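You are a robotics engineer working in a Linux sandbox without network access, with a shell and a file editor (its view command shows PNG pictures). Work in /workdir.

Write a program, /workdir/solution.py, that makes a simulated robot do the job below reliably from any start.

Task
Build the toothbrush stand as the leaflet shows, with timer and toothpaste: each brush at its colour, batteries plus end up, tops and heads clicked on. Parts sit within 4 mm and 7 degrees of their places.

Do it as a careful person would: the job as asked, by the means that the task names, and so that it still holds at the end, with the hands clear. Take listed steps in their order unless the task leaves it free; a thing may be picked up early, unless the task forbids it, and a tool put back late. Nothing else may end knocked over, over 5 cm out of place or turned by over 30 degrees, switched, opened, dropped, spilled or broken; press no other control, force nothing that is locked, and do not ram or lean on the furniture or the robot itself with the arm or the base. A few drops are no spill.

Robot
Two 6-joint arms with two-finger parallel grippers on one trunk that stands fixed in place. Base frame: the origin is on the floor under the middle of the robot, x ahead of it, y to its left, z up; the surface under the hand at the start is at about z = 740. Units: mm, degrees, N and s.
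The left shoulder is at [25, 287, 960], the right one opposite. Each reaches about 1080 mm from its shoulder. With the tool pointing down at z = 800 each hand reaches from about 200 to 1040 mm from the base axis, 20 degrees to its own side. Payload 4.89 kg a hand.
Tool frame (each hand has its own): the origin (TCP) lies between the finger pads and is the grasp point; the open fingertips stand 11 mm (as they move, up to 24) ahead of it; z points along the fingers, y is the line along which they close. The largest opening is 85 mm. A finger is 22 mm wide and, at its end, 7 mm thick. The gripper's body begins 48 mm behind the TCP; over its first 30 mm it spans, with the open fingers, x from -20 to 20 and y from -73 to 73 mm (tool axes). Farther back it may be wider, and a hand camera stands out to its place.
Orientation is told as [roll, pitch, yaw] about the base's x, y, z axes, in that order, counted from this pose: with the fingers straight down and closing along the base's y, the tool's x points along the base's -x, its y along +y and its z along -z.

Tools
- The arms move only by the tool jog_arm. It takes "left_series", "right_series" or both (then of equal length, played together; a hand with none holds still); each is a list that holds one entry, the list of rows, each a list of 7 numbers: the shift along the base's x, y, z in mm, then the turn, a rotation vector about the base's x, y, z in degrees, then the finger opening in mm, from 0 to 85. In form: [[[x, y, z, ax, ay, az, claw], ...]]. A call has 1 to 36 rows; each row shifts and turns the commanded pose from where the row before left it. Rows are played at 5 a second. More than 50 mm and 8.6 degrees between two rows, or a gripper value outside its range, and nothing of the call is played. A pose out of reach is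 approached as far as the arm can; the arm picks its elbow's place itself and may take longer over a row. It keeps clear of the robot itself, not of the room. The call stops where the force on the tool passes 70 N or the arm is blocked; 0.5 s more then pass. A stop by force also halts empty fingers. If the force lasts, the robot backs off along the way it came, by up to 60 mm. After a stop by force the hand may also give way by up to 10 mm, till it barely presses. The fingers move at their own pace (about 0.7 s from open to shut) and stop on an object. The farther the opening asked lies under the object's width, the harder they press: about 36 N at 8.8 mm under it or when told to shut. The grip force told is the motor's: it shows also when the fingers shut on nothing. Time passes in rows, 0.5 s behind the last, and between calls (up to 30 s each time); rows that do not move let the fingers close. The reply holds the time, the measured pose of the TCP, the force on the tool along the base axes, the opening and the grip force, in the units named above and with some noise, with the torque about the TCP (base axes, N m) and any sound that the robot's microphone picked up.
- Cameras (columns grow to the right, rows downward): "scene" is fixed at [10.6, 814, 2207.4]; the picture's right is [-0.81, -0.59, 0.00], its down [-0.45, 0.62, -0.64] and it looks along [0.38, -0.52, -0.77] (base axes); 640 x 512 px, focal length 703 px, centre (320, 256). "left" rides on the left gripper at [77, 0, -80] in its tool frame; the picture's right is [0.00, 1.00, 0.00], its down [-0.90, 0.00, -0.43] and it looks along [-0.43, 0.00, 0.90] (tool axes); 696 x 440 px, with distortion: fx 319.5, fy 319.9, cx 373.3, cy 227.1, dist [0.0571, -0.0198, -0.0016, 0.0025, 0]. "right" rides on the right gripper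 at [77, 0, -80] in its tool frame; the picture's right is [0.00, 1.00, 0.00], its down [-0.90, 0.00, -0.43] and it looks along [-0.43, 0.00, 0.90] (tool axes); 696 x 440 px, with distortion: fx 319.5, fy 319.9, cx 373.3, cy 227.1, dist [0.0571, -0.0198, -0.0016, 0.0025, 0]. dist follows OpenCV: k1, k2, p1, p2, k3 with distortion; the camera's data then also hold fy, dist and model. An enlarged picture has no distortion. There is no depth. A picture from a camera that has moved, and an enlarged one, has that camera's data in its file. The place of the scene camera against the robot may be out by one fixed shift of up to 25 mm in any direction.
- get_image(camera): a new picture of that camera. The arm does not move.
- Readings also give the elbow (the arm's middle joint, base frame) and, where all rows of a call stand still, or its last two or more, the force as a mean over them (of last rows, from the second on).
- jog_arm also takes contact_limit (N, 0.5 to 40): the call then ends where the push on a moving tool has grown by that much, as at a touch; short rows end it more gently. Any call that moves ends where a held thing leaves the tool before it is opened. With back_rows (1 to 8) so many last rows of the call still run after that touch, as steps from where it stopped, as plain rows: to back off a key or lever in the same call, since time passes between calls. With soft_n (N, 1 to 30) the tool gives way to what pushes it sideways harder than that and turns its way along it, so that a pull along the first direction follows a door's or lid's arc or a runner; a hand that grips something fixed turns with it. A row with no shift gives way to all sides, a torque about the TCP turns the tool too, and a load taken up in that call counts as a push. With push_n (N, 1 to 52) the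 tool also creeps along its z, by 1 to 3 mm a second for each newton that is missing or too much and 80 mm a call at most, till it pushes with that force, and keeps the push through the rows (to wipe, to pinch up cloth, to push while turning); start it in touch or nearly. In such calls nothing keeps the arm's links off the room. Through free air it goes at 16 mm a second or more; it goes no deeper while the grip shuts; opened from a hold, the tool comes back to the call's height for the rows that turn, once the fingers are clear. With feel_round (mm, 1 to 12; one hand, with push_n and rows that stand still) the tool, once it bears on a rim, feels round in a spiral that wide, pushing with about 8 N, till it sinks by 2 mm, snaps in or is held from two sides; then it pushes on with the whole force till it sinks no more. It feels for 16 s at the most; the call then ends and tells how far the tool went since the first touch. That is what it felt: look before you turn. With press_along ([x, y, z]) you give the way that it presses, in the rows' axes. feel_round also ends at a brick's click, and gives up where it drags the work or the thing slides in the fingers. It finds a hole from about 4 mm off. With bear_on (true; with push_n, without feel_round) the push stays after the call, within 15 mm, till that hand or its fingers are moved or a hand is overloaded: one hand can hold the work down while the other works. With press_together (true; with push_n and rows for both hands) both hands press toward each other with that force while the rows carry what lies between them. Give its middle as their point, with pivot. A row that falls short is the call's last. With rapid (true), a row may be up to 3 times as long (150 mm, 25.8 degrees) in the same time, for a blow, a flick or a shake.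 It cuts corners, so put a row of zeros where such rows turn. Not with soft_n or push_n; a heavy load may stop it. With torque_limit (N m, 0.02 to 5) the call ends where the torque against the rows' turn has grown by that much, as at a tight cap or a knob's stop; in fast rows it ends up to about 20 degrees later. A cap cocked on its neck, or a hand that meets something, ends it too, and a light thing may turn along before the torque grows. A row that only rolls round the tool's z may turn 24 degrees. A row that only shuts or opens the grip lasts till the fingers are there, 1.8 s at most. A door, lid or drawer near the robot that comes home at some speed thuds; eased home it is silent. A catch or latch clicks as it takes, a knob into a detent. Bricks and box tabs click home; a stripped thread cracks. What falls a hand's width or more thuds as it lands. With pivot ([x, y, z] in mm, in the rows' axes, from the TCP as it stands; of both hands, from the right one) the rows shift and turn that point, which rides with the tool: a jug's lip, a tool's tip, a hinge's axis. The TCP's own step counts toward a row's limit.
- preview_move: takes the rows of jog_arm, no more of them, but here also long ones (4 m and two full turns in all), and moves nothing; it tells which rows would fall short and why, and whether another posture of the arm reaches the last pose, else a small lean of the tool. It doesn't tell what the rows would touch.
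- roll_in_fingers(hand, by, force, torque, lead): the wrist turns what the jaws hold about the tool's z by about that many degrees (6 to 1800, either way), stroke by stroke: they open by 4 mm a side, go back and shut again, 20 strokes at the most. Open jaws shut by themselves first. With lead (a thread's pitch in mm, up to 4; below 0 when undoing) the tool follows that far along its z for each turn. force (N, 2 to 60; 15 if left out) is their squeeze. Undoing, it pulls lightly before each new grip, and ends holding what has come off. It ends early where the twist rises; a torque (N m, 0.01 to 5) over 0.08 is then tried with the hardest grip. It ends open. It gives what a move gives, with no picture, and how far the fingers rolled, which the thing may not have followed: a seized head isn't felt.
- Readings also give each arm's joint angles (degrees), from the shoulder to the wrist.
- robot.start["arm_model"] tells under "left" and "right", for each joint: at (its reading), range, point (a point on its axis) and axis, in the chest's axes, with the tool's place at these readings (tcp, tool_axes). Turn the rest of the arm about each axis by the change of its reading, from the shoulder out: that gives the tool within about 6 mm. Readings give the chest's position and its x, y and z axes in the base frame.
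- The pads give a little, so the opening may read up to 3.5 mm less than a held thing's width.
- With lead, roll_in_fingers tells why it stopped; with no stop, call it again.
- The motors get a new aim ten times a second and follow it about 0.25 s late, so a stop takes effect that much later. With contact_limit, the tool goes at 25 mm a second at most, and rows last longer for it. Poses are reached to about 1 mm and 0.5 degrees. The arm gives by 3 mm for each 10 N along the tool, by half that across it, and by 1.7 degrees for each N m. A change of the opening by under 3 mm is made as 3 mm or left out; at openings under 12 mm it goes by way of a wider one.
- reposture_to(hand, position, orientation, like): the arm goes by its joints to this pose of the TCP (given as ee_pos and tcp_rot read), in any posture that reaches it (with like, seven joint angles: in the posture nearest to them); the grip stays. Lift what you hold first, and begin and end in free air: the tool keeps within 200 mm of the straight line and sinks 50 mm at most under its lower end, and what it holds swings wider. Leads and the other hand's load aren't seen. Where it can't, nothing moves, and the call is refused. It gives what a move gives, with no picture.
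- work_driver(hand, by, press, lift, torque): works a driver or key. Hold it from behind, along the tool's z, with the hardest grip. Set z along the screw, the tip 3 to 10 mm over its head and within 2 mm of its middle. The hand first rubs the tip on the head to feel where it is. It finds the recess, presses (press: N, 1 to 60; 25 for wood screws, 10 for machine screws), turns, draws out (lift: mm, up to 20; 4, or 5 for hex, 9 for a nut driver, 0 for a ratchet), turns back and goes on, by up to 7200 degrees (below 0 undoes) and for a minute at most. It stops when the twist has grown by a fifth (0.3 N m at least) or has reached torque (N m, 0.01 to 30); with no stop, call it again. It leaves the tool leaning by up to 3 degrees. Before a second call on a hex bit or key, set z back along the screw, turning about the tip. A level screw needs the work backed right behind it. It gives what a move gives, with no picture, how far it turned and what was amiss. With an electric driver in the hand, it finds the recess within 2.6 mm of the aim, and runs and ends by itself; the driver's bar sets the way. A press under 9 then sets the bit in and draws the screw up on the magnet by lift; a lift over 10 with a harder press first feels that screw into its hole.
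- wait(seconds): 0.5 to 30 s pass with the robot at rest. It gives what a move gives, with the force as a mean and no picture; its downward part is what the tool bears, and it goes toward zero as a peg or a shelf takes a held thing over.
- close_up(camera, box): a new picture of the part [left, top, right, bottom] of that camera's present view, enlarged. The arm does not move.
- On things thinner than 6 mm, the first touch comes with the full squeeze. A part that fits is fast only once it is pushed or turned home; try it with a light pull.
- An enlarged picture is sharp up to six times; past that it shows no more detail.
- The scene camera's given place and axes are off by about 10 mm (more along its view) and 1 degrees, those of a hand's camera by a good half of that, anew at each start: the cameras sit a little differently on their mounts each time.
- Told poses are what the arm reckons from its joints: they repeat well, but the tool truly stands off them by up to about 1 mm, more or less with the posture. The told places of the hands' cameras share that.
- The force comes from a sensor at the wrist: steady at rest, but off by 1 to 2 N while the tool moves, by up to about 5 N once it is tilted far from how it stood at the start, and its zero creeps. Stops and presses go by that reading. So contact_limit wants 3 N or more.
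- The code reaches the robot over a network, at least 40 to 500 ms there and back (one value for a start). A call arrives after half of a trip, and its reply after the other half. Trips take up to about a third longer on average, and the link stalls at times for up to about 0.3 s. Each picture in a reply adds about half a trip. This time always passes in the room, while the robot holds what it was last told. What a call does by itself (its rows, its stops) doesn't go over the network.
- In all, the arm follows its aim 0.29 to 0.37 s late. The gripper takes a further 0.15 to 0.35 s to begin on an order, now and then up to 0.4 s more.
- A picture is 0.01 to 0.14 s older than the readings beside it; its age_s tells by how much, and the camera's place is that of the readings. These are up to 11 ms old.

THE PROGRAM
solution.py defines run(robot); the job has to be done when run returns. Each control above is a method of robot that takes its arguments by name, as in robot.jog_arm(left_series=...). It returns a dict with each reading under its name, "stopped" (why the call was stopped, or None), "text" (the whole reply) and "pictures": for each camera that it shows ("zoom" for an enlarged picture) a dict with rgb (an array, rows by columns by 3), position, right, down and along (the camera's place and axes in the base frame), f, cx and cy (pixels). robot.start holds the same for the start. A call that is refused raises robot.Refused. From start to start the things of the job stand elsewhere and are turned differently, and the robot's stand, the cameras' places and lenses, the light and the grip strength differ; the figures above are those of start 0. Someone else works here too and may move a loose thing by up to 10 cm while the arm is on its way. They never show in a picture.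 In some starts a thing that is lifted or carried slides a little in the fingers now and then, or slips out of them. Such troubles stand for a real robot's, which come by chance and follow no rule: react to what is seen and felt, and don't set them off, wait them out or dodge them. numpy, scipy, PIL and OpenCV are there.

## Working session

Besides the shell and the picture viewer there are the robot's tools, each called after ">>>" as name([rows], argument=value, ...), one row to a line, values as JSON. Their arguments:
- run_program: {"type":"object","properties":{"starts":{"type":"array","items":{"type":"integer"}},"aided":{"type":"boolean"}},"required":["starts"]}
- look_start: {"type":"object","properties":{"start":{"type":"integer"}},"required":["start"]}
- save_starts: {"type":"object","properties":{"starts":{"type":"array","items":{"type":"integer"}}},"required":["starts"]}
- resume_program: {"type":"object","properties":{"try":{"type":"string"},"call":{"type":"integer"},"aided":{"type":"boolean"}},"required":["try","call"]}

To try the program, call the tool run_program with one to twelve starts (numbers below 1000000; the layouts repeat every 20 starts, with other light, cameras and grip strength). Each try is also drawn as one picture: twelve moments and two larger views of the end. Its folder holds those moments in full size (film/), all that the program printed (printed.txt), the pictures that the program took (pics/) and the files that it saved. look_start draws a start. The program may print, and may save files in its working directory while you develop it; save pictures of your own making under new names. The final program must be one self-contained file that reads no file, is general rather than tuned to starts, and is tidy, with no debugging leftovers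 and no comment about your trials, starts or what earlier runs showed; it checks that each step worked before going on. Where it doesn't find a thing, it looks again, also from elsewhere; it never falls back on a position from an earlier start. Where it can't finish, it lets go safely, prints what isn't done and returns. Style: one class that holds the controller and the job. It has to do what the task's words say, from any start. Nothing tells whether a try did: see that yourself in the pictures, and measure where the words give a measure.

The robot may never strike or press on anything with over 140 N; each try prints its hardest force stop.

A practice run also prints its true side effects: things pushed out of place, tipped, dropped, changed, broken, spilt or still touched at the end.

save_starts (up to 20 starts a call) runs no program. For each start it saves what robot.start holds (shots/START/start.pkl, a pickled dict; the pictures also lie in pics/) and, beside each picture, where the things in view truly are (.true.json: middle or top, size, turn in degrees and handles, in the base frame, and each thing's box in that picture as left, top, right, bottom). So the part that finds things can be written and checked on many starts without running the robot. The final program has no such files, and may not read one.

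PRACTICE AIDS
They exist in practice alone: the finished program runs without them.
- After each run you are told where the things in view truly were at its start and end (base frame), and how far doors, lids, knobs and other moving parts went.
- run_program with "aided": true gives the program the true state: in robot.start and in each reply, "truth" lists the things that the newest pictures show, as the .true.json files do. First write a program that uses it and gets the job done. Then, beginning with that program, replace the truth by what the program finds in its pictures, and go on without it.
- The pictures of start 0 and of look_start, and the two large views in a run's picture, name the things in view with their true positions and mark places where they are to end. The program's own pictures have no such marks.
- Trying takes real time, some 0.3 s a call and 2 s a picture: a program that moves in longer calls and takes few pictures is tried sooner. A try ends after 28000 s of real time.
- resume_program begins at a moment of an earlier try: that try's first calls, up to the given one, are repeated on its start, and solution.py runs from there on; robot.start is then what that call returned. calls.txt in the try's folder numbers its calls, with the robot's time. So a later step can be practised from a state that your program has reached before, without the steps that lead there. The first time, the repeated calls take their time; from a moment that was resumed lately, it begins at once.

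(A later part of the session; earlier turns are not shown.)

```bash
        aims = [np.r_[point - apply(tool_pose([0, 0, 0, *pair]), CAMERA_PLACE + distance * CAMERA_AXES[:, 2]), pair]
                for pair in angles]
        self.opening = self.opening if self.held else OPEN
        aim = self.choose_aim(self.hand, [aim for aim in aims if self.room_at([aim]) > ROOMY], OPEN, self.obstacles())[1]
        if aim is None:
            return []
        try:
            self.travel(aim)
        except NoWay:
            return []
        return [self.look(points)]

    def look_around(self, place, distance, points=None):
        """Pictures of a place from up to three sides."""
        if not self.held:
            self.use(self.hands_for(place)[0])
        sides = [[(0, -25), (45, -25), (-45, -25)], [(-70, 0), (-100, 0), (-40, 0), (110, -50)],
                 [(70, 0), (100, 0), (40, 0), (-110, -50)]]
        return [view for angles in sides
                for view in self.look_at(place, distance, angles, points)
                or self.look_at(place, distance + 100, angles, points)]

    def scan(self, offset):
        """Pictures of the whole table from high up."""
        views = []
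        for hand in HANDS:
            self.use(hand)
            self.opening = OPEN
            for x, y in SURVEY[hand]:
                self.travel(np.array([x + offset, y + offset, TABLE + 325, 0.0, -10.0]))
                views.append(self.look())
        return views

    def calibrate_camera(self, far_views):
        """Measures how the hand's camera sits on its mount, by pictures of the stand from several sides."""
        far_views = [view for view in far_views if view.camera is self.cameras[self.hand]]
        for turned in (0, 15, -15):
            views = [view for along, distance, yaw, tilt in CALIBRATION
                     for view in self.look_at(apply(self.stand.pose, [along, 0, 26]), distance, [(yaw + turned, tilt)])]
            score, pose = search_stand(views[-2:])
            if score > 0.5:
                self.stand.pose = pose
                if calibrate(views + far_views, self.stand) > 0.6:
                    return
            far_views = []
        raise Trouble(f"the {self.hand} camera could not be calibrated on the stand")
E
cat > p4_job.py <<'E'

    # ------------------------------------------------------------ finding things

    def survey(self):
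        """Finds the stand, calibrates both cameras on it, and then finds everything else."""
        for offset in SCAN_OFFSETS:
            views = self.scan(offset)
            for camera in self.cameras.values():
                camera.grey = table_grey([view for view in views if view.camera is camera])
            score, self.stand.pose = search_stand(views)
            if score > 0.6:
                break
        else:
            raise Trouble("the stand was not found")
        self.map_room(views)
        self.calibrate_camera(views)
        close_views = self.look_at_rack(views)
        self.use("left")
        self.calibrate_camera(views)
        self.map_room(views)
        self.search(views + close_views, self.parts, tumbled=False)
        if all(part.pose is not None for part in self.parts):
            self.scenery = views

    def map_room(self, views):
        """Finds the table's outline and what must be left alone: the leaflet, the boards and the book."""
        self.table_outline = search_table(views)
        foot = search_leaflet(views, [self.stand, moved(self.liner, search_liner(views)[1])])[1]
        leaflet = apply(foot, grid(np.linspace(0, 300, 21), np.linspace(-220, 220, 31)) @ LEAFLET_AXES)
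        boards, books = (search_patches(views, colour, self.table_outline) for colour in ("wood", "red"))
        self.fixtures = np.vstack([leaflet, *boards, *books])
        margin = grid([-12, 12], [-12, 12], [-18, 4])
        self.decoys = [leaflet] + [(book[:, None] + margin).reshape(-1, 3) for book in books]

    def look_at_rack(self, views):
        """Close pictures of the heads, whose colours are too small to tell from high up."""
        rack = search_rack(views, self.table_outline)
        square = wrap(2 * (bearing(rack[:3, 0]) + 90)) / 2
        self.use(self.hands_for(rack[:3, 3])[0])
        extent = apply(rack, grid([-85, 85], [-20, 20], [0, 75]))
        return [view for side in (-20, 20) for view in
                self.look_at(apply(rack, [0, 0, 25]), 265, [(square + side, 10), (square + side / 2, 0)], extent)]

    def hands_for(self, place):
        """Both hands, the one on that side first."""
        return HANDS if place[1] > self.stand.pose[1, 3] - 60 else HANDS[::-1]

    def search(self, views, wanted, tumbled=True):
        """Looks for these parts in the pictures, once all that known things explain is taken out."""
        erase(views, COLOURS, apply(self.stand.pose, grid([-92, 92], [-42, -22], [5, 26])))
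        for decoy in self.decoys:
            erase(views, HUES, decoy)
        for part in wanted:
            part.pose = None
        for thing in self.things():
            explain(views, thing)
        for part in wanted:
            score, pose = search_liner(views) if part is self.liner else search_part(
                views, part, self.things(), rest_poses(part.kind, tumbled), self.table_outline, self.scenery, tumbled)
            if score > FOUND:
                part.pose = pose
                explain(views, part)

    def seek(self, part):
        """Looks for a part that is not where it was: around that place first, then over the whole table."""
        if part.pose is not None:
            place = np.r_[middle(part)[:2], TABLE + 20]
            views = self.look_around(place, 340)
            doubted = {index: other.pose for index, other in enumerate(self.parts)
                       if other is not part and other is not self.liner and not other.fitted
                       and other.pose is not None and np.linalg.norm(middle(other) - place) < 180
                       and judge(views, moved(other, other.pose), self.things(other, part)) < FOUND}
            self.search(views, [other for index, other in enumerate(self.parts) if other is part or index in doubted])
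            for index, pose in doubted.items():
                if self.parts[index].pose is None:
                    self.parts[index].pose = pose
        for offset in SCAN_OFFSETS:
            if part.pose is None:
                views = self.scan(offset)
                views += self.look_at_rack(views) if part.kind == "head" else []
                self.search(views, [other for other in self.parts if other.pose is None])
        if part.pose is None:
            raise Trouble("it was not found")

    def seek_stand(self):
        """Finds the stand anew, and moves with it what has been fitted."""
        views = self.look_around(middle(self.stand), 400)
        score, pose = search_stand(views)
        stand = moved(self.stand, pose)
        if score > 0.5 and fit_edges(views, stand, [3, 3, 0.5, 0.01, 0.01, 1.5], others=self.things(self.stand)) > 0.4:
            change = stand.pose @ inverse(self.stand.pose)
            for thing in [self.stand, *(part for part in self.parts if part.fitted)]:
                thing.pose = change @ thing.pose

    def confirm(self, part):
        """Measures a standing part from close above, and makes sure that it is still about where it was."""
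        view, others = self.look(), self.things(part)
        if part is not self.liner:
            climb([view], part, others)
        spread = [2, 2, 0.01, 0.01, 0.01, 0.01 if part.model.is_round else 4]
        for reach in (5.0 if part is self.liner else 3.0, 2.0):
            share = fit_edges([view], part, spread, others=others, reach=reach)
        if share < 0.45:
            raise Trouble("it is not where it was seen")

    # ------------------------------------------------------------ picking up

    def take(self, part):
        """Gets a part into a hand, upright and held from above."""
        for _ in range(3):
            if lean(part.pose) > 12:
                self.stand_up(part)
        hand, aim, self.opening = self.plan_grasp(part)
        self.use(hand)
        self.travel(np.r_[aim[:2], max(TABLE + 155, aim[2] + 70), aim[3:]])
        self.confirm(part)
        hand, aim, opening = self.plan_grasp(part)
        self.use(hand)
        self.grasp(part, aim, opening, part.model.height - part.handling.tips + 8)

    def plan_grasp(self, part):
        """The hand, aim and opening that take a standing part from above, if possible so that it can be fitted."""
        handling, plans = part.handling, []
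        place = apply(part.pose, [0, 0, handling.tips + fingertip(handling.width)])
        facing = bearing(part.pose[:3, 0]) + (90 if part.kind == "head" else 0)
        choices = [range(0, 360, 15)] if part.model.is_round else [[facing], [facing + 180]]
        for hand, margin in itertools.product(self.hands_for(place), MARGINS):
            for yaws in choices:
                room, aim = self.choose_aim(hand, [np.r_[place, yaw, 0.0] for yaw in yaws], handling.width + margin,
                                            self.obstacles(part), middle(part))
                if room > 0.5:
                    there = self.plan_fit(hand, part, inverse(tool_pose(aim)) @ part.pose)
                    merit = min(room, 4) - (10 if there is None else 0.001 * abs(there[3] - aim[3]))
                    plans.append((merit, hand, aim, handling.width + margin))
            if any(plan[0] > 3 for plan in plans):
                break
        if not plans:
            raise Trouble("there is no room to take it")
        return max(plans, key=lambda plan: plan[0])[1:]

    def grasp(self, part, aim, opening, above):
        """Sinks the last way to the aim with care, shuts the fingers and makes sure of the part's width."""
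        self.opening = opening
        self.travel(aim + [0, 0, above, 0, 0])
        self.settle(tool_pose(aim + [0, 0, above, 0, 0]), 0.7)
        if self.feel_down(stairs(aim[2] + above, aim[2], 5.0), 2 * TOUCH):
            raise Trouble("the fingers met something")
        width = width_between(part, tool_pose(aim))
        self.set_opening(max(0.0, width - part.handling.bite))
        if abs(self.gap() - width) > 3.5:
            message = f"the fingers closed to {self.gap():.0f} mm"
            self.set_opening(opening)
            raise Trouble(message)
        self.held, self.width, self.grip = part, self.gap(), inverse(self.tool()) @ part.pose

    def release(self, margin):
        """Opens the fingers and lifts them clear of the part."""
        part, self.held = self.held, None
        part.pose = self.tool() @ self.grip
        self.set_opening(self.width + margin)
        self.rise(cloud(part)[:, 2].max() + fingertip(self.opening) + 25 - self.height())

    def stand_up(self, part):
        """Takes a toppled part with the hand tilted one way and sets it on its foot with the hand tilted the other.

        Where there is no room for that, it only lays the part down in the open.
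        """
        views = self.look_around(middle(part), 240, cloud(part))
        if judge(views, part, self.things(part), free=True) < FOUND:
            raise Trouble("it is not where it was seen")
        for hand, upright in itertools.product(self.hands_for(middle(part)), (True, False)):
            for aim, opening in self.pinches(hand, part, upright, self.obstacles(part)):
                if self.plan_set_down(hand, part, inverse(tool_pose(aim)) @ part.pose, upright) is not None:
                    self.use(hand)
                    self.grasp(part, aim, opening, 30.0)
                    self.set_down(upright)
                    return
        raise Trouble("there is no room to take it")

    def pinches(self, hand, part, upright, obstacles):
        """Aims and openings with room to pinch a toppled part; if upright, those that allow to stand it up."""
        heading, length = bearing(part.pose[:3, 2]), part.model.height
        ways = [(22, 0, heading + (0 if tilt < 0 else 180), tilt) for tilt in (-45, 45, 35)]
        if not upright:
            ways = [(along, 0, heading + side, tilt) for tilt in (0, -20, -40)
                    for along in (22, length / 2, 10, 0.7 * length) for side in (0, 180)]
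            ways += [(length / 2, aside, heading + side, 0) for aside in (0, 7, -7) for side in (90, -90) if length < 60]
        for margin, (along, aside, yaw, tilt) in itertools.product(MARGINS[:2 - upright], ways):
            spot = apply(part.pose, [0, 0, along]) - [0, 0, part.model.rows[0, 1] - 2.5]
            spot[2] = max(spot[2], TABLE + 2.5)
            width = part.handling.width
            for _ in range(2):
                corner = [11 * np.sign(tilt) + aside, 0, fingertip(width)]
                aim = np.r_[spot - apply(tool_pose([0, 0, 0, yaw, tilt]), corner), yaw, tilt]
                width = width_between(part, tool_pose(aim))
            room, aim = self.choose_aim(hand, [aim], width + margin, obstacles)
            if room > (5 if upright else 1):
                yield aim, width + margin

    def plan_set_down(self, hand, part, grip, upright):
        """The aim that stands or lays a part, held with this grip, on a free spot near its last place, or None."""
        obstacles, last = self.obstacles(part), middle(part)
        spots = [np.r_[last[:2] + step, TABLE] for step in grid(*[np.arange(-300.0, 301, 25)] * 2)]
        spots = np.array([spot for spot in spots if within(self.table_outline, spot, 70.0)])
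        space = np.array([np.linalg.norm(obstacles[:, :2] - spot[:2], axis=1).min() for spot in spots])
        wanted = part.model.rows[:, 1].max() + (60 if upright else 120)
        merit = np.minimum(space, wanted) - 0.15 * np.linalg.norm(spots - last, axis=1)
        rest = (turn(y=-lean(part.pose)) @ turn(z=-bearing(part.pose[:3, 2])) @ shift(*-part.pose[:3, 3]) @ part.pose)
        rest = rest if upright else shift(z=part.model.rows[0, 1]) @ turn(y=90 + DROOPS.get(part.kind, 0)) @ rest
        for spot in spots[np.argsort(-merit)[:45:3]]:
            rests = [moved(part, shift(*spot) @ turn(z=yaw) @ rest) for yaw in range(0, 360, 30)]
            poses = [trial.pose @ inverse(grip) for trial in rests if box_free(trial, obstacles)
                     and (upright or any(self.pinches(hand, trial, True, obstacles)))]
            room, aim = self.choose_aim(hand, [np.r_[pose[:3, 3], tool_angles(pose)] for pose in poses],
                                        width_between(part, part.pose @ inverse(grip)) + MARGINS[0], obstacles)
            if room > 8:
                return aim
        return None

    def set_down(self, upright):
        """Stands or lays the held part on a free spot of the table and lets go."""
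        part = self.held
        part.pose = self.tool() @ self.grip
        aim = self.plan_set_down(self.hand, part, self.grip, upright)
        if aim is None:
            raise Trouble("there is no room to set it down")
        self.travel(aim + [0, 0, 50 if upright else 25, 0, 0])
        if upright and self.measure_grip(self.look(apply(self.tool() @ self.grip, part.model.cloud))):
            pose = self.tool() @ self.grip
            self.settle(self.tool_for(shift(*pose[:2, 3], TABLE + 10) @ turn(z=bearing(pose[:3, 0]))), 3.0)
        self.feel_down(stairs(self.height(), aim[2] - 15, 1.5), TOUCH)
        self.release(MARGINS[0])
        if upright:
            part.pose = shift(*part.pose[:2, 3], TABLE) @ turn(z=bearing(part.pose[:3, 0]))

    # ------------------------------------------------------------ fitting

    def goal(self, part):
        """Where a part belongs, upright, by where its host was last seen."""
        entry = apply(part.host.pose @ part.seat, [0, 0, part.handling.depth])
        return shift(*entry) @ shift(z=-part.handling.depth) @ turn(z=bearing(self.stand.pose[:3, 0]))

    def tool_for(self, goal):
        """The tool's pose, as near as may be to its present one, that holds the part at a goal."""
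        return max((goal @ turn(z=spin) @ inverse(self.grip) for spin in spins(self.held, 1)),
                   key=lambda pose: np.sum(pose[:3, :3] * self.tool()[:3, :3]))

    def plan_fit(self, hand, part, grip):
        """The roomiest aim at which a hand with this grip can let go of a part in its place, or None."""
        handling, goal = part.handling, self.goal(part)
        poses = [shift(z=handling.drop) @ goal @ turn(z=spin) @ inverse(grip) for spin in spins(part, 15)]
        return self.choose_aim(hand, [np.r_[pose[:3, 3], tool_angles(pose)] for pose in poses], handling.width + 10,
                               self.obstacles(part, part.host), apply(goal, [0, 0, handling.depth + 5]))[1]

    def measure_grip(self, view):
        """Measures how the held part sits in the fingers, where it may have slid; tells whether it is seen."""
        part, tool, results = self.held, self.tool(), []
        spin, expected, pads = 0.01 if part.model.is_round else 1.0, tool @ self.grip, tool @ shift(z=12)
        for slide in (0, 2, 5, 8, 12, 16):
            seen = moved(part, shift(z=-slide) @ expected)
            spread = [2, 1, 2.5, 0.15, 3, spin] if slide else [1.5, 1, 0.5, 0.15, 1, spin]
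            share = fit_edges([view], seen, spread, pads, reach=4.0 if slide else 3.0)
            results.append((share + (0 if slide else 0.04), seen.pose))
        share, pose = max(results, key=lambda result: result[0])
        if lean(pose @ inverse(expected)) < 2:
            pose = advance(expected, difference(pose, expected) * [1, 1, 1, 0, 0, 1])
        if share > 0.4:
            self.grip = inverse(tool) @ pose
        return share > 0.4

    def measure_both(self, part):
        """Holds the part over its place, and measures it and its host in one picture."""
        handling, host = part.handling, part.host
        aim = self.plan_fit(self.hand, part, self.grip)
        if aim is None:
            raise Trouble("there is no room for the hand at its place")
        hovers = [aim + [0, 0, handling.depth - handling.drop + 30 + 0.5 * handling.tips, 0, 0]]
        if part is self.liner:
            hovers = [np.r_[apply(tool_pose(aim), [0, side * (70 + up / 4), -38 - up]), aim[3:]]
                      for up in (0, 40, 80, 120) for side in (1, -1)]
        self.travel(next((hover for hover in hovers if self.room_at([hover]) > 10), hovers[-1]))
        entry = apply(self.goal(part), circle(handling.depth, 24)[:, :3])
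        below_fingers = apply(self.tool() @ self.grip, part.model.cloud[part.model.cloud[:, 2] < handling.tips])
        view = self.look(None if host is self.stand else np.vstack([entry, below_fingers]))
        if not self.measure_grip(view):
            raise Trouble("it is not seen in the fingers")
        seen = moved(host, host.pose)
        spread = [1.5, 1.5, 0.01, 0.01, 0.01, 0.01] if host.model.is_round else [1.5, 1.5, 0.3, 0.01, 0.01, 0.7]
        if fit_edges([view], seen, spread, others=[moved(part, self.tool() @ self.grip), *self.things(host)]) < 0.45:
            self.seek_stand()
            raise Trouble("its place is not where it was seen")
        host.pose = seen.pose

    def insert(self, part):
        """Lowers the held part into its place by touch, and pushes on where it is tight or has to click."""
        handling, seated = part.handling, self.tool_for(self.goal(part))
        rim, end = seated[2, 3] + handling.depth, seated[2, 3] + handling.drop
        self.settle(shift(z=handling.depth + 5) @ seated, 0.4)
        self.clicked = False
        self.feel_down(stairs(rim + 5, rim - 4, 1.0) + stairs(rim - 4, end + 6, 1.5 if handling.clicks else 5.0)
                       + stairs(end + 6, end - (0 if handling.drop else 3), 1.5), 2 * TOUCH)
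        if self.height() > rim - 3.5:
            raise Trouble("it met the rim")
        if handling.clicks or self.height() > end + 2.5:
            self.feel_down(stairs(self.height(), end - (25 if handling.clicks else 12), 2.0), FIRM)
        if self.height() > end + 3.5 and not self.clicked:
            raise Trouble("it did not go in")

    def press_home(self, part):
        """Feels with the fingertips how deep a part sits, and presses it if it is too high or has to click."""
        opening, level = (6.0, 65.0) if part.kind == "top" else (0.0, part.model.height)
        place = apply(self.goal(part), [0, 0, level + fingertip(opening)])
        aim = self.choose_aim(self.hand, [np.r_[place, self.angles[0] + yaw, 0.0] for yaw in range(0, 360, 30)],
                              opening, self.obstacles(part, part.host))[1]
        if aim is None:
            raise Trouble("there is no room to press it home")
        self.opening = opening
        self.settle(tool_pose(aim + [0, 0, 25, 0, 0]), 1.0)
        touched = self.feel_down(stairs(place[2] + 25, place[2] + 10, 4.0) + stairs(place[2] + 10, place[2] - 6, 1.5), TOUCH)
        if touched and (part.handling.clicks or self.height() > place[2] + 2):
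            self.follow([self.command] * 12, push_n=50)
        miss = self.height() - place[2]
        self.follow(straight(self.command, shift(z=55) @ self.command))
        self.command = self.tool()
        if not touched or abs(miss) > 3.5:
            raise Trouble("it does not sit in its place")

    def is_in_place(self, views, part):
        """Whether the pictures show a part in its place; if so, its pose is measured there."""
        seen = moved(part, self.goal(part))
        spread = [1, 1, 0.01, 0.01, 0.01, 0.01 if part.model.is_round else 2]
        share = fit_edges(views, seen, spread, others=self.things(part))
        miss = difference(seen.pose, self.goal(part))
        if share < 0.45 or np.linalg.norm(miss[:3]) > 3.5 or abs(miss[5]) > 6:
            return False
        part.pose = seen.pose
        return True

    def fit(self, part):
        """Puts the held part in its place, lets go, and checks that it is there."""
        self.measure_both(part)
        self.insert(part)
        self.release(10.0)
        if part.handling.drop or (part.handling.clicks and not self.clicked):
            self.press_home(part)
        if not self.is_in_place([self.look(None if part is self.liner else cloud(part))], part):
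            raise Trouble("it is not seen in its place")

    def has_landed_in_place(self, part):
        """Whether a part that got away near its place is in that place after all; it is then pressed home."""
        placed = moved(part, self.goal(part))
        if part.pose is None or np.linalg.norm((middle(part) - middle(placed))[:2]) > 30:
            return False
        if not self.is_in_place(self.look_around(middle(placed), 300, cloud(placed)), part):
            return False
        if part.handling.drop or part.handling.clicks:
            self.press_home(part)
        return True

    # ------------------------------------------------------------ the whole job

    def place(self, part):
        """Brings a part to its place, trying anew after each trouble."""
        tries_in_hand = 0
        for attempt in range(ATTEMPTS):
            try:
                if tries_in_hand == 2 and self.held or self.held and lean(self.grip) < 160:
                    self.set_down(lean(self.tool() @ self.grip) < 45)
                if not self.held:
                    if attempt and self.has_landed_in_place(part):
                        break
                    if attempt or part.pose is None:
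                        self.seek(part)
                    tries_in_hand = 0
                    self.take(part)
                tries_in_hand += 1
                self.fit(part)
                break
            except Trouble as trouble:
                print(f"{name(part)}: {trouble}")
                self.back_off()
        else:
            raise Trouble(f"{name(part)} could not be fitted")
        part.fitted = True

    def back_off(self):
        """Lifts the hand away from whatever stopped it."""
        with contextlib.suppress(Trouble):
            self.command = self.tool()
            self.rise(min(50.0, max(0.0, TABLE + 280 - self.height())))

    def inspect(self):
        """Looks at the finished stand; marks as not fitted what is not seen in its place."""
        whole = np.vstack([cloud(part) for part in self.parts])
        views = self.look_around(whole.mean(0), 380, whole)
        for part in self.parts:
            if part.kind in ("head", "timer", "paste") and not self.is_in_place(views, part):
                part.fitted = self.has_landed_in_place(part)

    def let_go(self):
        """Puts down what is still held and takes the hand out of the way."""
        with contextlib.suppress(Trouble, self.robot.Refused):
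            if self.held:
                self.set_down(lean(self.tool() @ self.grip) < 45)
        with contextlib.suppress(Trouble, self.robot.Refused):
            self.travel(PARKED[self.hand])

    def build(self):
        try:
            if self.table_outline is None:
                self.survey()
            for _ in range(2):
                for part in self.parts:
                    if not part.fitted:
                        self.place(part)
                self.inspect()
                if all(part.fitted for part in self.parts):
                    break
        except (Trouble, self.robot.Refused) as trouble:
            print(f"Stopped: {trouble}")
        self.let_go()
        missing = [name(part) for part in self.parts if not part.fitted]
        print(f"Not done: {', '.join(missing)}" if missing else "The stand is complete.")


def run(robot):
    StandBuilder(robot).build()
E
python - <<'E'
s=open('p1_models.py').read()
s=s.replace("import itertools\n","import contextlib\nimport itertools\nimport re\n")
a=s.index("OPEN, ROOMY"); b=s.index("PARKED =")
s=s[:a]+'''OPEN, ROOMY = 85.0, 15.0
MARGINS = (16.0, 8.0)  # how much wider than a part the fingers open to take it: if there is room, and if not
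JOINT_MARGINS = np.array([8, 8, 0, 15, 8, 8, 3])
ARM_RADII = np.array([80] * 7 + [50])  # along the forearm, at the wrist and at the flange
ROW_SHIFT, ROW_TURN = 46.0, 8.0
RUN_UP = np.array([3, 3, 6, 0, 0, 1.5])
TOUCH, FIRM = 4.0, 40.0
FOUND = 0.22
ATTEMPTS = 10
SCAN_OFFSETS = (0.0, -70.0, 70.0)
'''+s[b:]
a=s.index("# By kind:"); b=s.index("LEAFLET_AXES")
s=s[:a]+'''# By kind: the fingertips' height on the part, its width there, how far under its width the fingers are
# sent, and the way from first meeting its host to its seat. A battery drops the last of that way.
HANDLING = {kind: SimpleNamespace(tips=tips, width=width, bite=bite, depth=depth, drop=max(0.0, depth - tips + 1.5),
                                  clicks=kind in ("top", "head"))
            for kind, (tips, width, bite, depth) in {
                "liner": (21.5, 40, OPEN, 20), "barrel": (30, 23, OPEN, 28), "battery": (32, 14.2, OPEN, 38),
                "top": (16, 23, OPEN, 8), "head": (48, 10.5, OPEN, 18), "timer": (60, 25, 6, 20),
                "paste": (105, 7, 7, 20)}.items()}
DROOPS = {"top": 1.0, "head": 1.0, "paste": 7.5}  # how far a lying part's axis dips
'''+s[b:]
s=s.replace('''"top": (16, 23, OPEN, 8)''','''"top": (16, 23, OPEN, 20)''').replace("drop=max(0.0, depth - tips + 1.5),\n                                  clicks","drop=7.5 * (kind == \"battery\"),\n                                  clicks")
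s=s.replace('''    return SimpleNamespace(kind=kind, colour=colour, model=MODELS[kind], pose=None, host=host, seat=seat, fitted=False)''','''    return SimpleNamespace(kind=kind, colour=colour, model=MODELS[kind], handling=HANDLING.get(kind),
                           pose=None, host=host, seat=seat, fitted=False)''')
s=s.replace('''def box_gap(''','''def width_between(part, tool):
    """A part's width between the pads of a hand at this pose."""
    surface = part.model.cloud if part.model.points is None else part.model.points.reshape(-1, 3)
    x, y, z = apply(inverse(tool) @ part.pose, surface).T
    reached = (np.abs(x) < 11) & (z < fingertip(part.handling.width)) & (z > -14)
    return float(np.ptp(y[reached])) if reached.any() else part.handling.width


def box_gap(''')
s=s.replace('''def corners(boxes):''','''def box_free(thing, obstacles):
    """Whether the obstacles keep well clear of the box around a thing."""
    box = np.array([[thing.model.cloud.min(0), thing.model.cloud.max(0)]])
    return box_gap(box, apply(inverse(thing.pose), nearby(obstacles, middle(thing)))) > 10


def corners(boxes):''')
open('p1_models.py','w').write(s)

s=open('p2_vision.py').read()
a=s.index("def standing(kind"); b=s.index("def climb(")
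s=s[:a]+'''def explain(views, thing):
    """Takes a known thing's colour out of the pictures; green has a yellow fringe against wood."""
    if thing.colour:
        erase(views, [thing.colour] + ["yellow"] * (thing.colour == "green"), cloud(thing))


def rest_poses(kind, tumbled):
    """How a part rests at the start, or, if it may have tumbled, also lying and on top of other things."""
    model, poses = MODELS[kind], []
    yaws = [0] if model.is_round else range(0, 360 if kind == "head" else 180, 30)
    rolls = {"paste": [90], "head": [0, 90, 180, 270]}.get(kind, [0])
    for floor in (0, 14, 32) if tumbled else [RACK_HEIGHT * (kind == "head")]:
        poses += [shift(z=TABLE + floor) @ turn(z=yaw) for yaw in yaws]
        if tumbled or kind == "top":
            poses += [shift(z=TABLE + floor + model.rows[0, 1]) @ turn(z=heading) @ turn(y=90 + DROOPS.get(kind, 0))
                      @ turn(z=roll) for heading in range(0, 360, 20) for roll in rolls]
    return poses


'''+s[b:]
s=s.replace('''def search_part(views, part, others, rests, area, free=False):
    """The best match, as (score, pose), for a part in any of these rest poses at any patch of its colour."""
''','''def search_part(views, part, others, rests, area, scenery, free):
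    """The best match, as (score, pose), for a part in any of these rest poses at any patch of its colour.

    Patches outside the area are passed over, and so are those that the scenery, older pictures, also shows.
    """
    if not views:
        return 0.0, None
''')
s=s.replace('''                if not within(area, seed) or tint(views, part.colour, seed + moves) < 0.3 or \\
                        any(inside(other, seed) for other in others):''','''                if (not within(area, seed) or tint(views, part.colour, seed + moves) < 0.3
                        or tint(scenery, part.colour, seed + moves) > 0.5 or any(inside(other, seed) for other in others)):''')
a=s.index("def search_bars("); b=s.index("def search_stand(")
s=s[:a]+'''def search_rack(views, area):
    """The rack with the heads: of the two wooden bars, the one that has more white above it."""
    def pattern(x, y):
        outside = np.maximum(abs(x) - 90, abs(y) - 23)
        return 1.0 * (outside < -2) - 1.0 * ((outside > 5) & (outside < 14))
    plan, points = overhead(views, "wood", TABLE + RACK_HEIGHT, area)
    white, bars = overhead(views, "white", TABLE + RACK_HEIGHT + 66)[0], []
    for _ in range(2):
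        pose = match_plan(plan, points, pattern, 110, range(0, 180, 4))[1]
        local = np.abs(apply(inverse(pose), points))
        plan[(local[..., 0] < 100) & (local[..., 1] < 35)] = 0.0
        bars.append((np.percentile(white[(local[..., 0] < 75) & (local[..., 1] < 12)], 90), pose))
    return max(bars, key=lambda bar: bar[0])[1]


'''+s[b:]
a=s.index("def search_boards("); b=s.index("# ---------------------------------------------------------------- measuring things")
s=s[:a]+'''def search_patches(views, colour, area):
    """Points on each flat thing of a colour that is wider than any part."""
    plan, points = overhead(views, colour, TABLE + 14, area)
    mask = cv2.morphologyEx((plan > 0.4).astype(np.uint8), cv2.MORPH_CLOSE, np.ones((7, 7), np.uint8))
    mask = cv2.morphologyEx(mask, cv2.MORPH_OPEN, cv2.getStructuringElement(cv2.MORPH_ELLIPSE, (17, 17)))
    count, labels = cv2.connectedComponents(mask)
    return [points[::3, ::3][labels[::3, ::3] == label] + [0, 0, 4] for label in range(1, count)]


'''+s[b:]
s=s.replace('def overhead(views, colour, z):','def overhead(views, colour, z, area=None):').replace('''    return (shown / (seen + 0.02)).astype(np.float32), points''','''    plan = (shown / (seen + 0.02)).astype(np.float32)
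    if area is not None:
        plan *= cv2.fillConvexPoly(np.zeros_like(plan), ((area - points[0, 0, :2]) / 2)[..., ::-1].astype(np.int32), 1.0)
    return plan, points''')
open('p2_vision.py','w').write(s)

s=open('hooks.py').read()
s=s.replace("if who in ('calibrate', 'search_part', 'evidence', 'judge') or (who == 'measure_grip' and spread[2] > 1): return share","if who == 'calibrate' or (who == 'judge' and sys._getframe(2).f_code.co_name != 'stand_up') or (who == 'measure_grip' and spread[2] > 1) or (who == 'confirm' and reach > 2) or not views: return share")
s=s.replace("'parts', 'held')}","'parts', 'held', 'scenery')}, scenery=[_dump(v) for v in b.scenery] if full else []").replace("def _state(b):","def _state(b, full=False):").replace("state=_state(s), wanted","state=_state(s, True), wanted")
s=s.replace("def _post_grip(s, r, hand, view):\n    print('  grip',","def _post_grip(s, r, view):\n    print('  grip', r,").replace("close=[_dump(v) for v in vars(s).pop('close_views', [])], ","").replace("truth=s.robot.start.get('truth'))","truth=s.robot.start.get('truth'), now=s.robot.truth)")
s=s.replace("_wrap('measure_grip',","def _post_insert(s, r, part): print('  INSERT', part.kind, part.colour, 'left %.1f' % (s.height() - s.tool_for(s.goal(part))[2, 3] - part.handling.drop), s.clicked)\n_wrap('insert', None, _post_insert)\n_wrap('measure_grip',")
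s=s.replace("_init = StandBuilder.__init__","_inspect = StandBuilder.inspect\ndef _inspect2(s):\n    if _OPT.get('only'): raise SystemExit\n    _inspect(s)\nStandBuilder.inspect = _inspect2\n_init = StandBuilder.__init__")
open('hooks.py','w').write(s)
s=open('offb.py').read()
s=s.replace("b=builder(d['state'])\n","b=builder(d['state']); b.scenery=[vw(v,b.cameras[v['hand']]) for v in d['state'].get('scenery',[])]\n")
s=s.replace("    robot=NS(","    st['readings']={**st['readings']}\n    robot=NS(")
open('offb.py','w').write(s)
s=open('t_search.py').read()
s=s.replace("b.search(views,b.parts)","b.search(views,b.parts,False)")
a=s.index("    if 'fp'")
s=s[:a]
open('t_search.py','w').write(s)
E
(python t_search.py odd > /tmp/o1 2>&1 &  python t_search.py even > /tmp/o2 2>&1; wait); cat /tmp/o1 /tmp/o2 | cut -c1-220
```

```text
014_start2 16s li  bar0.49 bay0.52 bag0.46 bab0.48 bap0.74 bap0.62 bap0.60 bap0.56 tor0.80 toy0.82L tog0.79L tob0.77L her0.44 hey0.50 heg0.41 heb0.46 tio0.54 pat0.53
019_start6 18s li  bar0.42 bay0.46 bag0.45 bab0.47 bap0.60 bap0.55 bap0.52 bap0.49 tor0.71 toy0.81L tog0.77L tob0.80L her0.40 hey0.46!y-13 heg0.42 heb0.48 tio0.45 pat0.51
020_start104 16s li  bar0.57 bay0.56 bag0.45 bab0.55 bap0.65 bap0.61 bap0.57 bap0.50 tor0.81L toy0.80L tog0.80L tob0.77L her0.41!y13 hey0.38 heg0.32 heb0.34 tio0.65 pat0.47
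020_start110 15s li  bar0.40 bay0.42 bag0.33 bab0.44 bap0.63 bap0.56 bap0.53!150 bap0.47!125 tor0.67L toy0.80L tog0.83L tob0.80L her0.39 hey0.39 heg0.36 heb0.39 tio0.64 pat0.55
020_start113 16s li  bar0.55 bay0.62 bag0.51 bab0.56 bap0.64 bap0.58 bap0.57 bap0.52 tor0.78L toy0.77L tog0.77L tob0.68L her0.47 hey0.44 heg0.39 heb0.42 tio0.60 pat0.57
020_start116 18s li  bar0.46 bay0.49 bag0.51 bab0.43 bap0.73 bap0.71 bap0.69 bap0.60 tor0.62L toy0.71L tog0.74L tob0.64L her0.41 hey0.43 heg0.45 heb0.49 tio0.69 pat0.52
009_start7 16s li  bar0.39 bay0.47 bag0.35 bab0.43 bap0.59 bap0.57 bap0.53 bap0.53 tor0.65L toy0.80L tog0.73L tob0.62 her0.32!y17 hey0.33 heg0.30 heb0.33 tio0.70 pat0.55
019_start5 17s li  bar0.46 bay0.53 bag0.54 bab0.51 bap0.73 bap0.71 bap0.69 bap0.67 tor0.82L toy0.72L tog0.76L tob0.66L her0.43 hey0.42!y11 heg0.44 heb0.46 tio0.66 pat0.51
020_start101 16s li  bar0.57 bay0.59 bag0.52 bab0.44 bap0.70 bap0.64 bap0.56 bap0.46 tor0.69L toy0.76L tog0.74L tob0.77L her0.39 hey0.40 heg0.28 heb0.36 tio0.44 pat0.58
020_start109 19s li  bar0.49 bay0.60 bag0.45 bab0.61 bap0.73 bap0.66 bap0.66 bap0.57 tor0.76L toy0.71L tog0.59L tob0.64L her0.39!y15 hey0.37!y19 heg0.35 heb0.36 tio0.65 pat0.51
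020_start112 17s li  bar0.52 bay0.56 bag0.49 bab0.48 bap0.70 bap0.58 bap0.56 bap0.55 tor0.79L toy0.76L tog0.80L tob0.81L her0.46!y9 hey0.47 heg0.43 heb0.45 tio0.62 pat0.49
020_start115 16s li  bar0.50 bay0.60 bag0.52 bab0.52 bap0.65 bap0.65 bap0.63 bap0.62 tor0.79L toy0.73L tog0.79L tob0.76L her0.39 hey0.34 heg0.35 heb0.36 tio0.68 pat0.43
```

```bash
cd /workdir; ls; ls dev; wc -l dev/p*.py dev/hooks.py; cat dev/mk.py
```

```text
dev
last.sh
mont.py
pics
runs
shots
show_truth.py
solution.py
start0
t2.py
ba.py
ba2.py
base.py
cal_l_cam.pkl
cal_l_tcp.pkl
cal_r_cam.pkl
cal_r_tcp.pkl
cams7.pkl
col.py
e1.py
e2.py
e3.py
e4.py
fit0.py
hooks.py
mk.py
off.py
offb.py
p1_models.py
p2_vision.py
p3_control.py
p4_job.py
r2.py
r3.py
rect.py
t_cal.py
t_find.py
t_search.py
x1.py
x2.py
  337 dev/p1_models.py
  462 dev/p2_vision.py
  259 dev/p3_control.py
  427 dev/p4_job.py
   96 dev/hooks.py
 1581 total
#!/usr/bin/env python
"""mk.py [final] [stop=N] [state=file] [verbose=N] [views=0]"""
import sys,os,base64,zlib
H=os.path.dirname(os.path.abspath(__file__))
s=''.join(open(f'{H}/{p}.py').read() for p in ('p1_models','p2_vision','p3_control','p4_job'))
if 'final' not in sys.argv:
    s+=open(H+'/hooks.py').read()
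    for a in sys.argv[1:]:
        k,v=a.split('=')
        if k=='stop': s+=f"_OPT['stop_after']={v}\n"
        if k=='verbose': s+=f"_OPT['verbose']={v}\n"
        if k=='views': s+=f"_OPT['save_views']={v}\n"
        if k=='state': s+=f"_OPT['state']={base64.b64encode(zlib.compress(open(v,'rb').read()))!r}\n"
        if k=='only': s+=f"_OPT['only']=[{v}]\n"
        if k=='add': s+=open(v).read()
open(H+'/../solution.py','w').write(s); compile(s,'solution.py','exec')
```

```bash
cd /workdir; cat dev/p3_control.py
```

```text
# ---------------------------------------------------------------- the job

class Trouble(Exception):
    """A step did not work out."""


class NoWay(Trouble):
    """A move was not begun, because the arm would not get there."""


class StandBuilder:
    """Builds the stand step by step. One hand works at a time, while the other is parked."""

    def __init__(self, robot):
        self.robot, self.readings = robot, dict(robot.start)
        self.arms = robot.start["arm_model"]
        self.chest = shift(*robot.start["chest position"])
        self.chest[:3, :3] = np.array(robot.start["chest axes"]).T
        self.cameras = {hand: SimpleNamespace(mount=mount_pose(np.zeros(6)), grey=np.full(3, 130.0)) for hand in HANDS}
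        self.hand = "right"
        self.command, self.angles, self.opening = self.tool(), tool_angles(self.tool()), OPEN
        self.held, self.grip, self.width, self.clicked = None, None, None, False
        self.table_outline, self.fixtures, self.decoys, self.scenery = None, np.empty((0, 3)), [], []
        self.stand = new_thing("stand")
        self.liner = new_thing("liner", host=self.stand, seat=shift(z=6))
        barrels = [new_thing("barrel", colour, self.liner, shift(SLOTS[colour], 0, 4)) for colour in COLOURS]
        batteries = [new_thing("battery", "purple", barrel, shift(z=20)) for barrel in barrels]
        tops = [new_thing("top", barrel.colour, barrel, shift(z=50)) for barrel in barrels]
        heads = [new_thing("head", top.colour, top, shift(z=65)) for top in tops]
        extras = [new_thing("timer", "orange", self.stand, shift(-143, 0, 6)),
                  new_thing("paste", "teal", self.stand, shift(143, 0, 6))]
        self.parts = [self.liner, *barrels, *batteries, *tops, *heads, *extras]

    # ------------------------------------------------------------ the working arm

    def use(self, hand):
        """Makes this the working hand, after parking the other."""
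        if hand != self.hand:
            self.travel(PARKED[self.hand])
            self.hand = hand
            self.command, self.angles, self.opening = self.tool(), tool_angles(self.tool()), OPEN

    def tool(self):
        pose = shift(*self.readings[f"{self.hand}_ee_pos"])
        pose[:3, :3] = Rotation.from_euler("xyz", self.readings[f"{self.hand}_tcp_rot"], degrees=True).as_matrix()
        return pose @ TOOL_DOWN

    def height(self):
        return self.tool()[2, 3]

    def gap(self):
        return self.readings[f"{self.hand}_opening"]

    def follow(self, poses, **options):
        """Leads the tool through the poses, a row each; gives why it was stopped, or None."""
        for first in range(0, len(poses), 36):
            path = [self.command, *poses[first:first + 36]]
            rows = [[*map(float, difference(after, before)), float(self.opening)]
                    for before, after in zip(path, path[1:])]
            reply = self.robot.jog_arm(**{f"{self.hand}_series": [rows]}, **options)
            self.command = path[-1]
            self.take_readings(reply)
            if reply["stopped"]:
                return reply["stopped"]
        return None

    def take_readings(self, reply):
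        """Notes a reply, and notices a click or a held part that has gone."""
        self.readings.update(reply)
        self.clicked |= bool(re.search("heard.*(snap|click)", reply["text"]))
        if reply["stopped"]:
            self.command = self.tool()
        if self.held and self.gap() < self.opening + 0.2 * (self.width - self.opening):
            self.held.pose, self.held = self.tool() @ self.grip, None
            raise Trouble("it slipped out of the fingers")

    def run_through(self, poses):
        """Moves through free air along the poses and makes sure that the tool has arrived."""
        stopped = self.follow(poses)
        miss = difference(self.tool(), poses[-1])
        if stopped or np.abs(miss).max() > 5:
            self.command = self.tool()
            raise Trouble(f"the {self.hand} arm did not arrive: {stopped or 'out of reach'}")
        self.command = advance(self.command, 0.3 * miss)

    def rise(self, way):
        self.run_through(straight(self.command, shift(z=way) @ self.command))

    def settle(self, goal, tolerance):
        """Goes to a pose exactly; joints stick over short ways, so each new try takes a short run-up."""
        if np.abs(difference(goal, self.tool())).max() > 2:
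            self.travel(np.r_[goal[:3, 3], self.angles + wrap(tool_angles(goal) - self.angles)], goal)
        for _ in range(5):
            miss = difference(goal, self.tool())
            if np.hypot(*miss[:2]) < tolerance and (self.held is not self.liner or abs(miss[5]) < 0.15):
                return
            self.run_through([advance(goal, share * RUN_UP) for share in (0.6, 1, 0.4, 0)])

    def feel_down(self, heights, force):
        """Lowers the tool through these heights, a row each; tells whether it met this force first."""
        poses = [shift(z=z - self.command[2, 3]) @ self.command for z in heights]
        return bool(self.follow(poses, contact_limit=force))

    def set_opening(self, opening):
        self.opening = min(opening, OPEN)
        self.follow([self.command])

    # ------------------------------------------------------------ keeping clear

    def things(self, *left_out):
        """The things whose places are known, but for those left out and the one in the hand."""
        return [thing for thing in [self.stand, *self.parts]
                if thing.pose is not None and all(thing is not other for other in (self.held, *left_out))]

    def obstacles(self, *left_out):
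        return np.vstack([self.fixtures, *map(cloud, self.things(*left_out))])

    def arm_at(self, hand, joints):
        """The joints' points and axes and the tool's pose at these joint readings."""
        arm, pose, points, axes = self.arms[hand], self.chest, [], []
        for point, axis, change in zip(np.array(arm["point"]), np.array(arm["axis"]), joints - arm["at"]):
            points.append(apply(pose, point))
            axes.append(pose[:3, :3] @ axis)
            pose = pose @ shift(*point) @ turn(*axis * change) @ shift(*-point)
        tool = shift(*arm["tcp"])
        tool[:3, :3] = np.array(arm["tool_axes"]).T
        return np.array(points), np.array(axes), pose @ tool

    def arm_fits(self, hand, aim, obstacles):
        """Whether the arm reaches an aim, with its forearm and wrist clear of the table and the obstacles."""
        joints = np.array(self.arms[hand]["at"], float)
        home = self.arm_at(hand, joints)[2]
        start = np.r_[home[:3, 3], tool_angles(home)]
        for share in (0.2, 0.4, 0.6, 0.8, 1, 1, 1, 1):
            points, axes, pose = self.arm_at(hand, joints)
            miss = difference(tool_pose(start + share * (aim - start)), pose)
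            slopes = np.c_[np.radians(np.cross(axes, pose[:3, 3] - points)), axes].T
            joints += np.clip(np.linalg.lstsq(slopes, miss, rcond=1e-4)[0], -60, 60)
        low, high = np.array(self.arms[hand]["range"]).T
        if np.abs(miss).max() > 1 or np.any((low < high) & (np.minimum(joints - low, high - joints) < JOINT_MARGINS)):
            return False
        spots = np.vstack([np.linspace(points[3], points[4], 6), points[5:]])
        gaps = np.linalg.norm(obstacles - spots[:, None], axis=-1).min(1, initial=np.inf)
        return bool(np.all(np.minimum(gaps, spots[:, 2] - TABLE) > ARM_RADII))

    def choose_aim(self, hand, aims, opening, obstacles, sight=None):
        """Of the aims that the arm reaches, the roomiest, with its room; sight is a point to keep in view."""
        rated, boxes = [], hand_boxes(opening)
        for aim in aims:
            pose, near = tool_pose(aim), nearby(obstacles, aim[:3])
            over_table = apply(pose, corners(boxes[6:]))[:, 2].min() - TABLE
            room = min(box_gap(boxes, apply(inverse(pose), near)), over_table, ROOMY)
            view = 0 if sight is None else line_gap(sight, apply(pose, CAMERA_PLACE), near[near[:, 2] > sight[2]])
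            for yaw in (wrap(aim[3]), wrap(aim[3]) - np.copysign(360, wrap(aim[3]))):
                rated.append((room + 0.1 * min(view, 30) - 0.004 * abs(yaw), room, np.r_[aim[:3], yaw, aim[4]]))
        for _, room, aim in sorted(rated, key=lambda entry: -entry[0]):
            above = np.r_[aim[:2], max(aim[2] + 40, TABLE + 200), aim[3:]]
            if room > 0 and self.arm_fits(hand, aim, obstacles) and self.arm_fits(hand, above, obstacles):
                return room, aim
        return 0.0, None

    def room_at(self, aims):
        """The least room that the hand and its load have at any of these aims."""
        boxes, obstacles = hand_boxes(self.opening), self.obstacles()
        if self.held:
            load = apply(self.grip, self.held.model.cloud)
            boxes = np.vstack([hand_boxes(self.width), [[load.min(0), load.max(0)]]])
        return min(min(box_gap(boxes, apply(inverse(tool_pose(aim)), nearby(obstacles, aim[:3]))),
                       apply(tool_pose(aim), corners(boxes))[:, 2].min() - TABLE) for aim in aims)

    def travel(self, aim, end=None):
        """Rises as far as need be, crosses over, and sinks to the aim, or to an exact pose near it."""
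        start = np.r_[self.command[:3, 3], self.angles]
        count = int((np.abs(aim - start) / [30, 30, np.inf, 10, 10]).max()) + 2
        way = np.linspace(start, aim, count)
        for floor in np.arange(way[:, 2].min(), 1160.0, 15.0):
            way[:, 2] = np.maximum(way[:, 2], floor)
            if self.room_at(way) > (25 if count > 2 else 5):
                break
        if not all(self.arm_fits(self.hand, step, self.obstacles()) for step in way[:0:-3]):
            raise NoWay(f"the {self.hand} arm has no clear way")
        pace = np.diff(way, axis=0) * (count - 1)
        rows = max(np.linalg.norm(pace[:, :3], axis=1).max() / ROW_SHIFT, np.hypot(*pace[0, 3:]) / ROW_TURN)
        poses = straight(self.command, tool_pose(way[0]))
        poses += map(tool_pose, interp1d(np.linspace(0, 1, count), way, axis=0)(eased(rows)))
        poses += straight(poses[-1], tool_pose(aim) if end is None else end)
        try:
            self.run_through(poses)
        finally:
            reached = way[np.argmin(np.linalg.norm(way[:, :2] - self.tool()[:2, 3], axis=1)
                                    + np.abs(wrap(way[:, 3] - tool_angles(self.tool())[0]))), 3:]
            self.angles = reached + wrap(tool_angles(self.tool()) - reached)

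    # ------------------------------------------------------------ looking

    def look(self, points=None):
        """A picture from the hand at rest; given points, a close-up around them."""
        self.take_readings(self.robot.wait(seconds=0.5))
        lens, camera = self.robot.start["pictures"][self.hand], self.cameras[self.hand]
        size = np.array(lens["rgb"].shape[1::-1], float)
        box = np.r_[0, 0, size]
        if points is not None:
            pixels = project(make_view(lens, self.tool(), OPEN, camera), points)
            half = size / 2 * np.clip((np.ptp(pixels, axis=0) / size).max() + 0.12, 0.25, 1.0)
            centre = np.clip((pixels.min(0) + pixels.max(0)) / 2, half, size - half)
            box = np.r_[centre - half, centre + half]
        picture = self.robot.close_up(camera=self.hand, box=box.tolist())["pictures"]["zoom"]
        return make_view(picture, self.tool(), self.gap(), camera)

    def look_at(self, point, distance, angles, points=None):
        """A list with a picture of a point from the roomiest of these yaws and tilts; empty if none will do."""
        aims = [np.r_[point - apply(tool_pose([0, 0, 0, *pair]), CAMERA_PLACE + distance * CAMERA_AXES[:, 2]), pair]
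                for pair in angles]
        self.opening = self.opening if self.held else OPEN
        aim = self.choose_aim(self.hand, [aim for aim in aims if self.room_at([aim]) > ROOMY], OPEN, self.obstacles())[1]
        if aim is None:
            return []
        try:
            self.travel(aim)
        except NoWay:
            return []
        return [self.look(points)]

    def look_around(self, place, distance, points=None):
        """Pictures of a place from up to three sides."""
        if not self.held:
            self.use(self.hands_for(place)[0])
        sides = [[(0, -25), (45, -25), (-45, -25)], [(-70, 0), (-100, 0), (-40, 0), (110, -50)],
                 [(70, 0), (100, 0), (40, 0), (-110, -50)]]
        return [view for angles in sides
                for view in self.look_at(place, distance, angles, points)
                or self.look_at(place, distance + 100, angles, points)]

    def scan(self, offset):
        """Pictures of the whole table from high up."""
        views = []
        for hand in HANDS:
            self.use(hand)
            self.opening = OPEN
            for x, y in SURVEY[hand]:
                self.travel(np.array([x + offset, y + offset, TABLE + 325, 0.0, -10.0]))
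                views.append(self.look())
        return views

    def calibrate_camera(self, far_views):
        """Measures how the hand's camera sits on its mount, by pictures of the stand from several sides."""
        far_views = [view for view in far_views if view.camera is self.cameras[self.hand]]
        for turned in (0, 15, -15):
            views = [view for along, distance, yaw, tilt in CALIBRATION
                     for view in self.look_at(apply(self.stand.pose, [along, 0, 26]), distance, [(yaw + turned, tilt)])]
            score, pose = search_stand(views[-2:])
            if score > 0.5:
                self.stand.pose = pose
                if calibrate(views + far_views, self.stand) > 0.6:
                    return
            far_views = []
        raise Trouble(f"the {self.hand} camera could not be calibrated on the stand")
```

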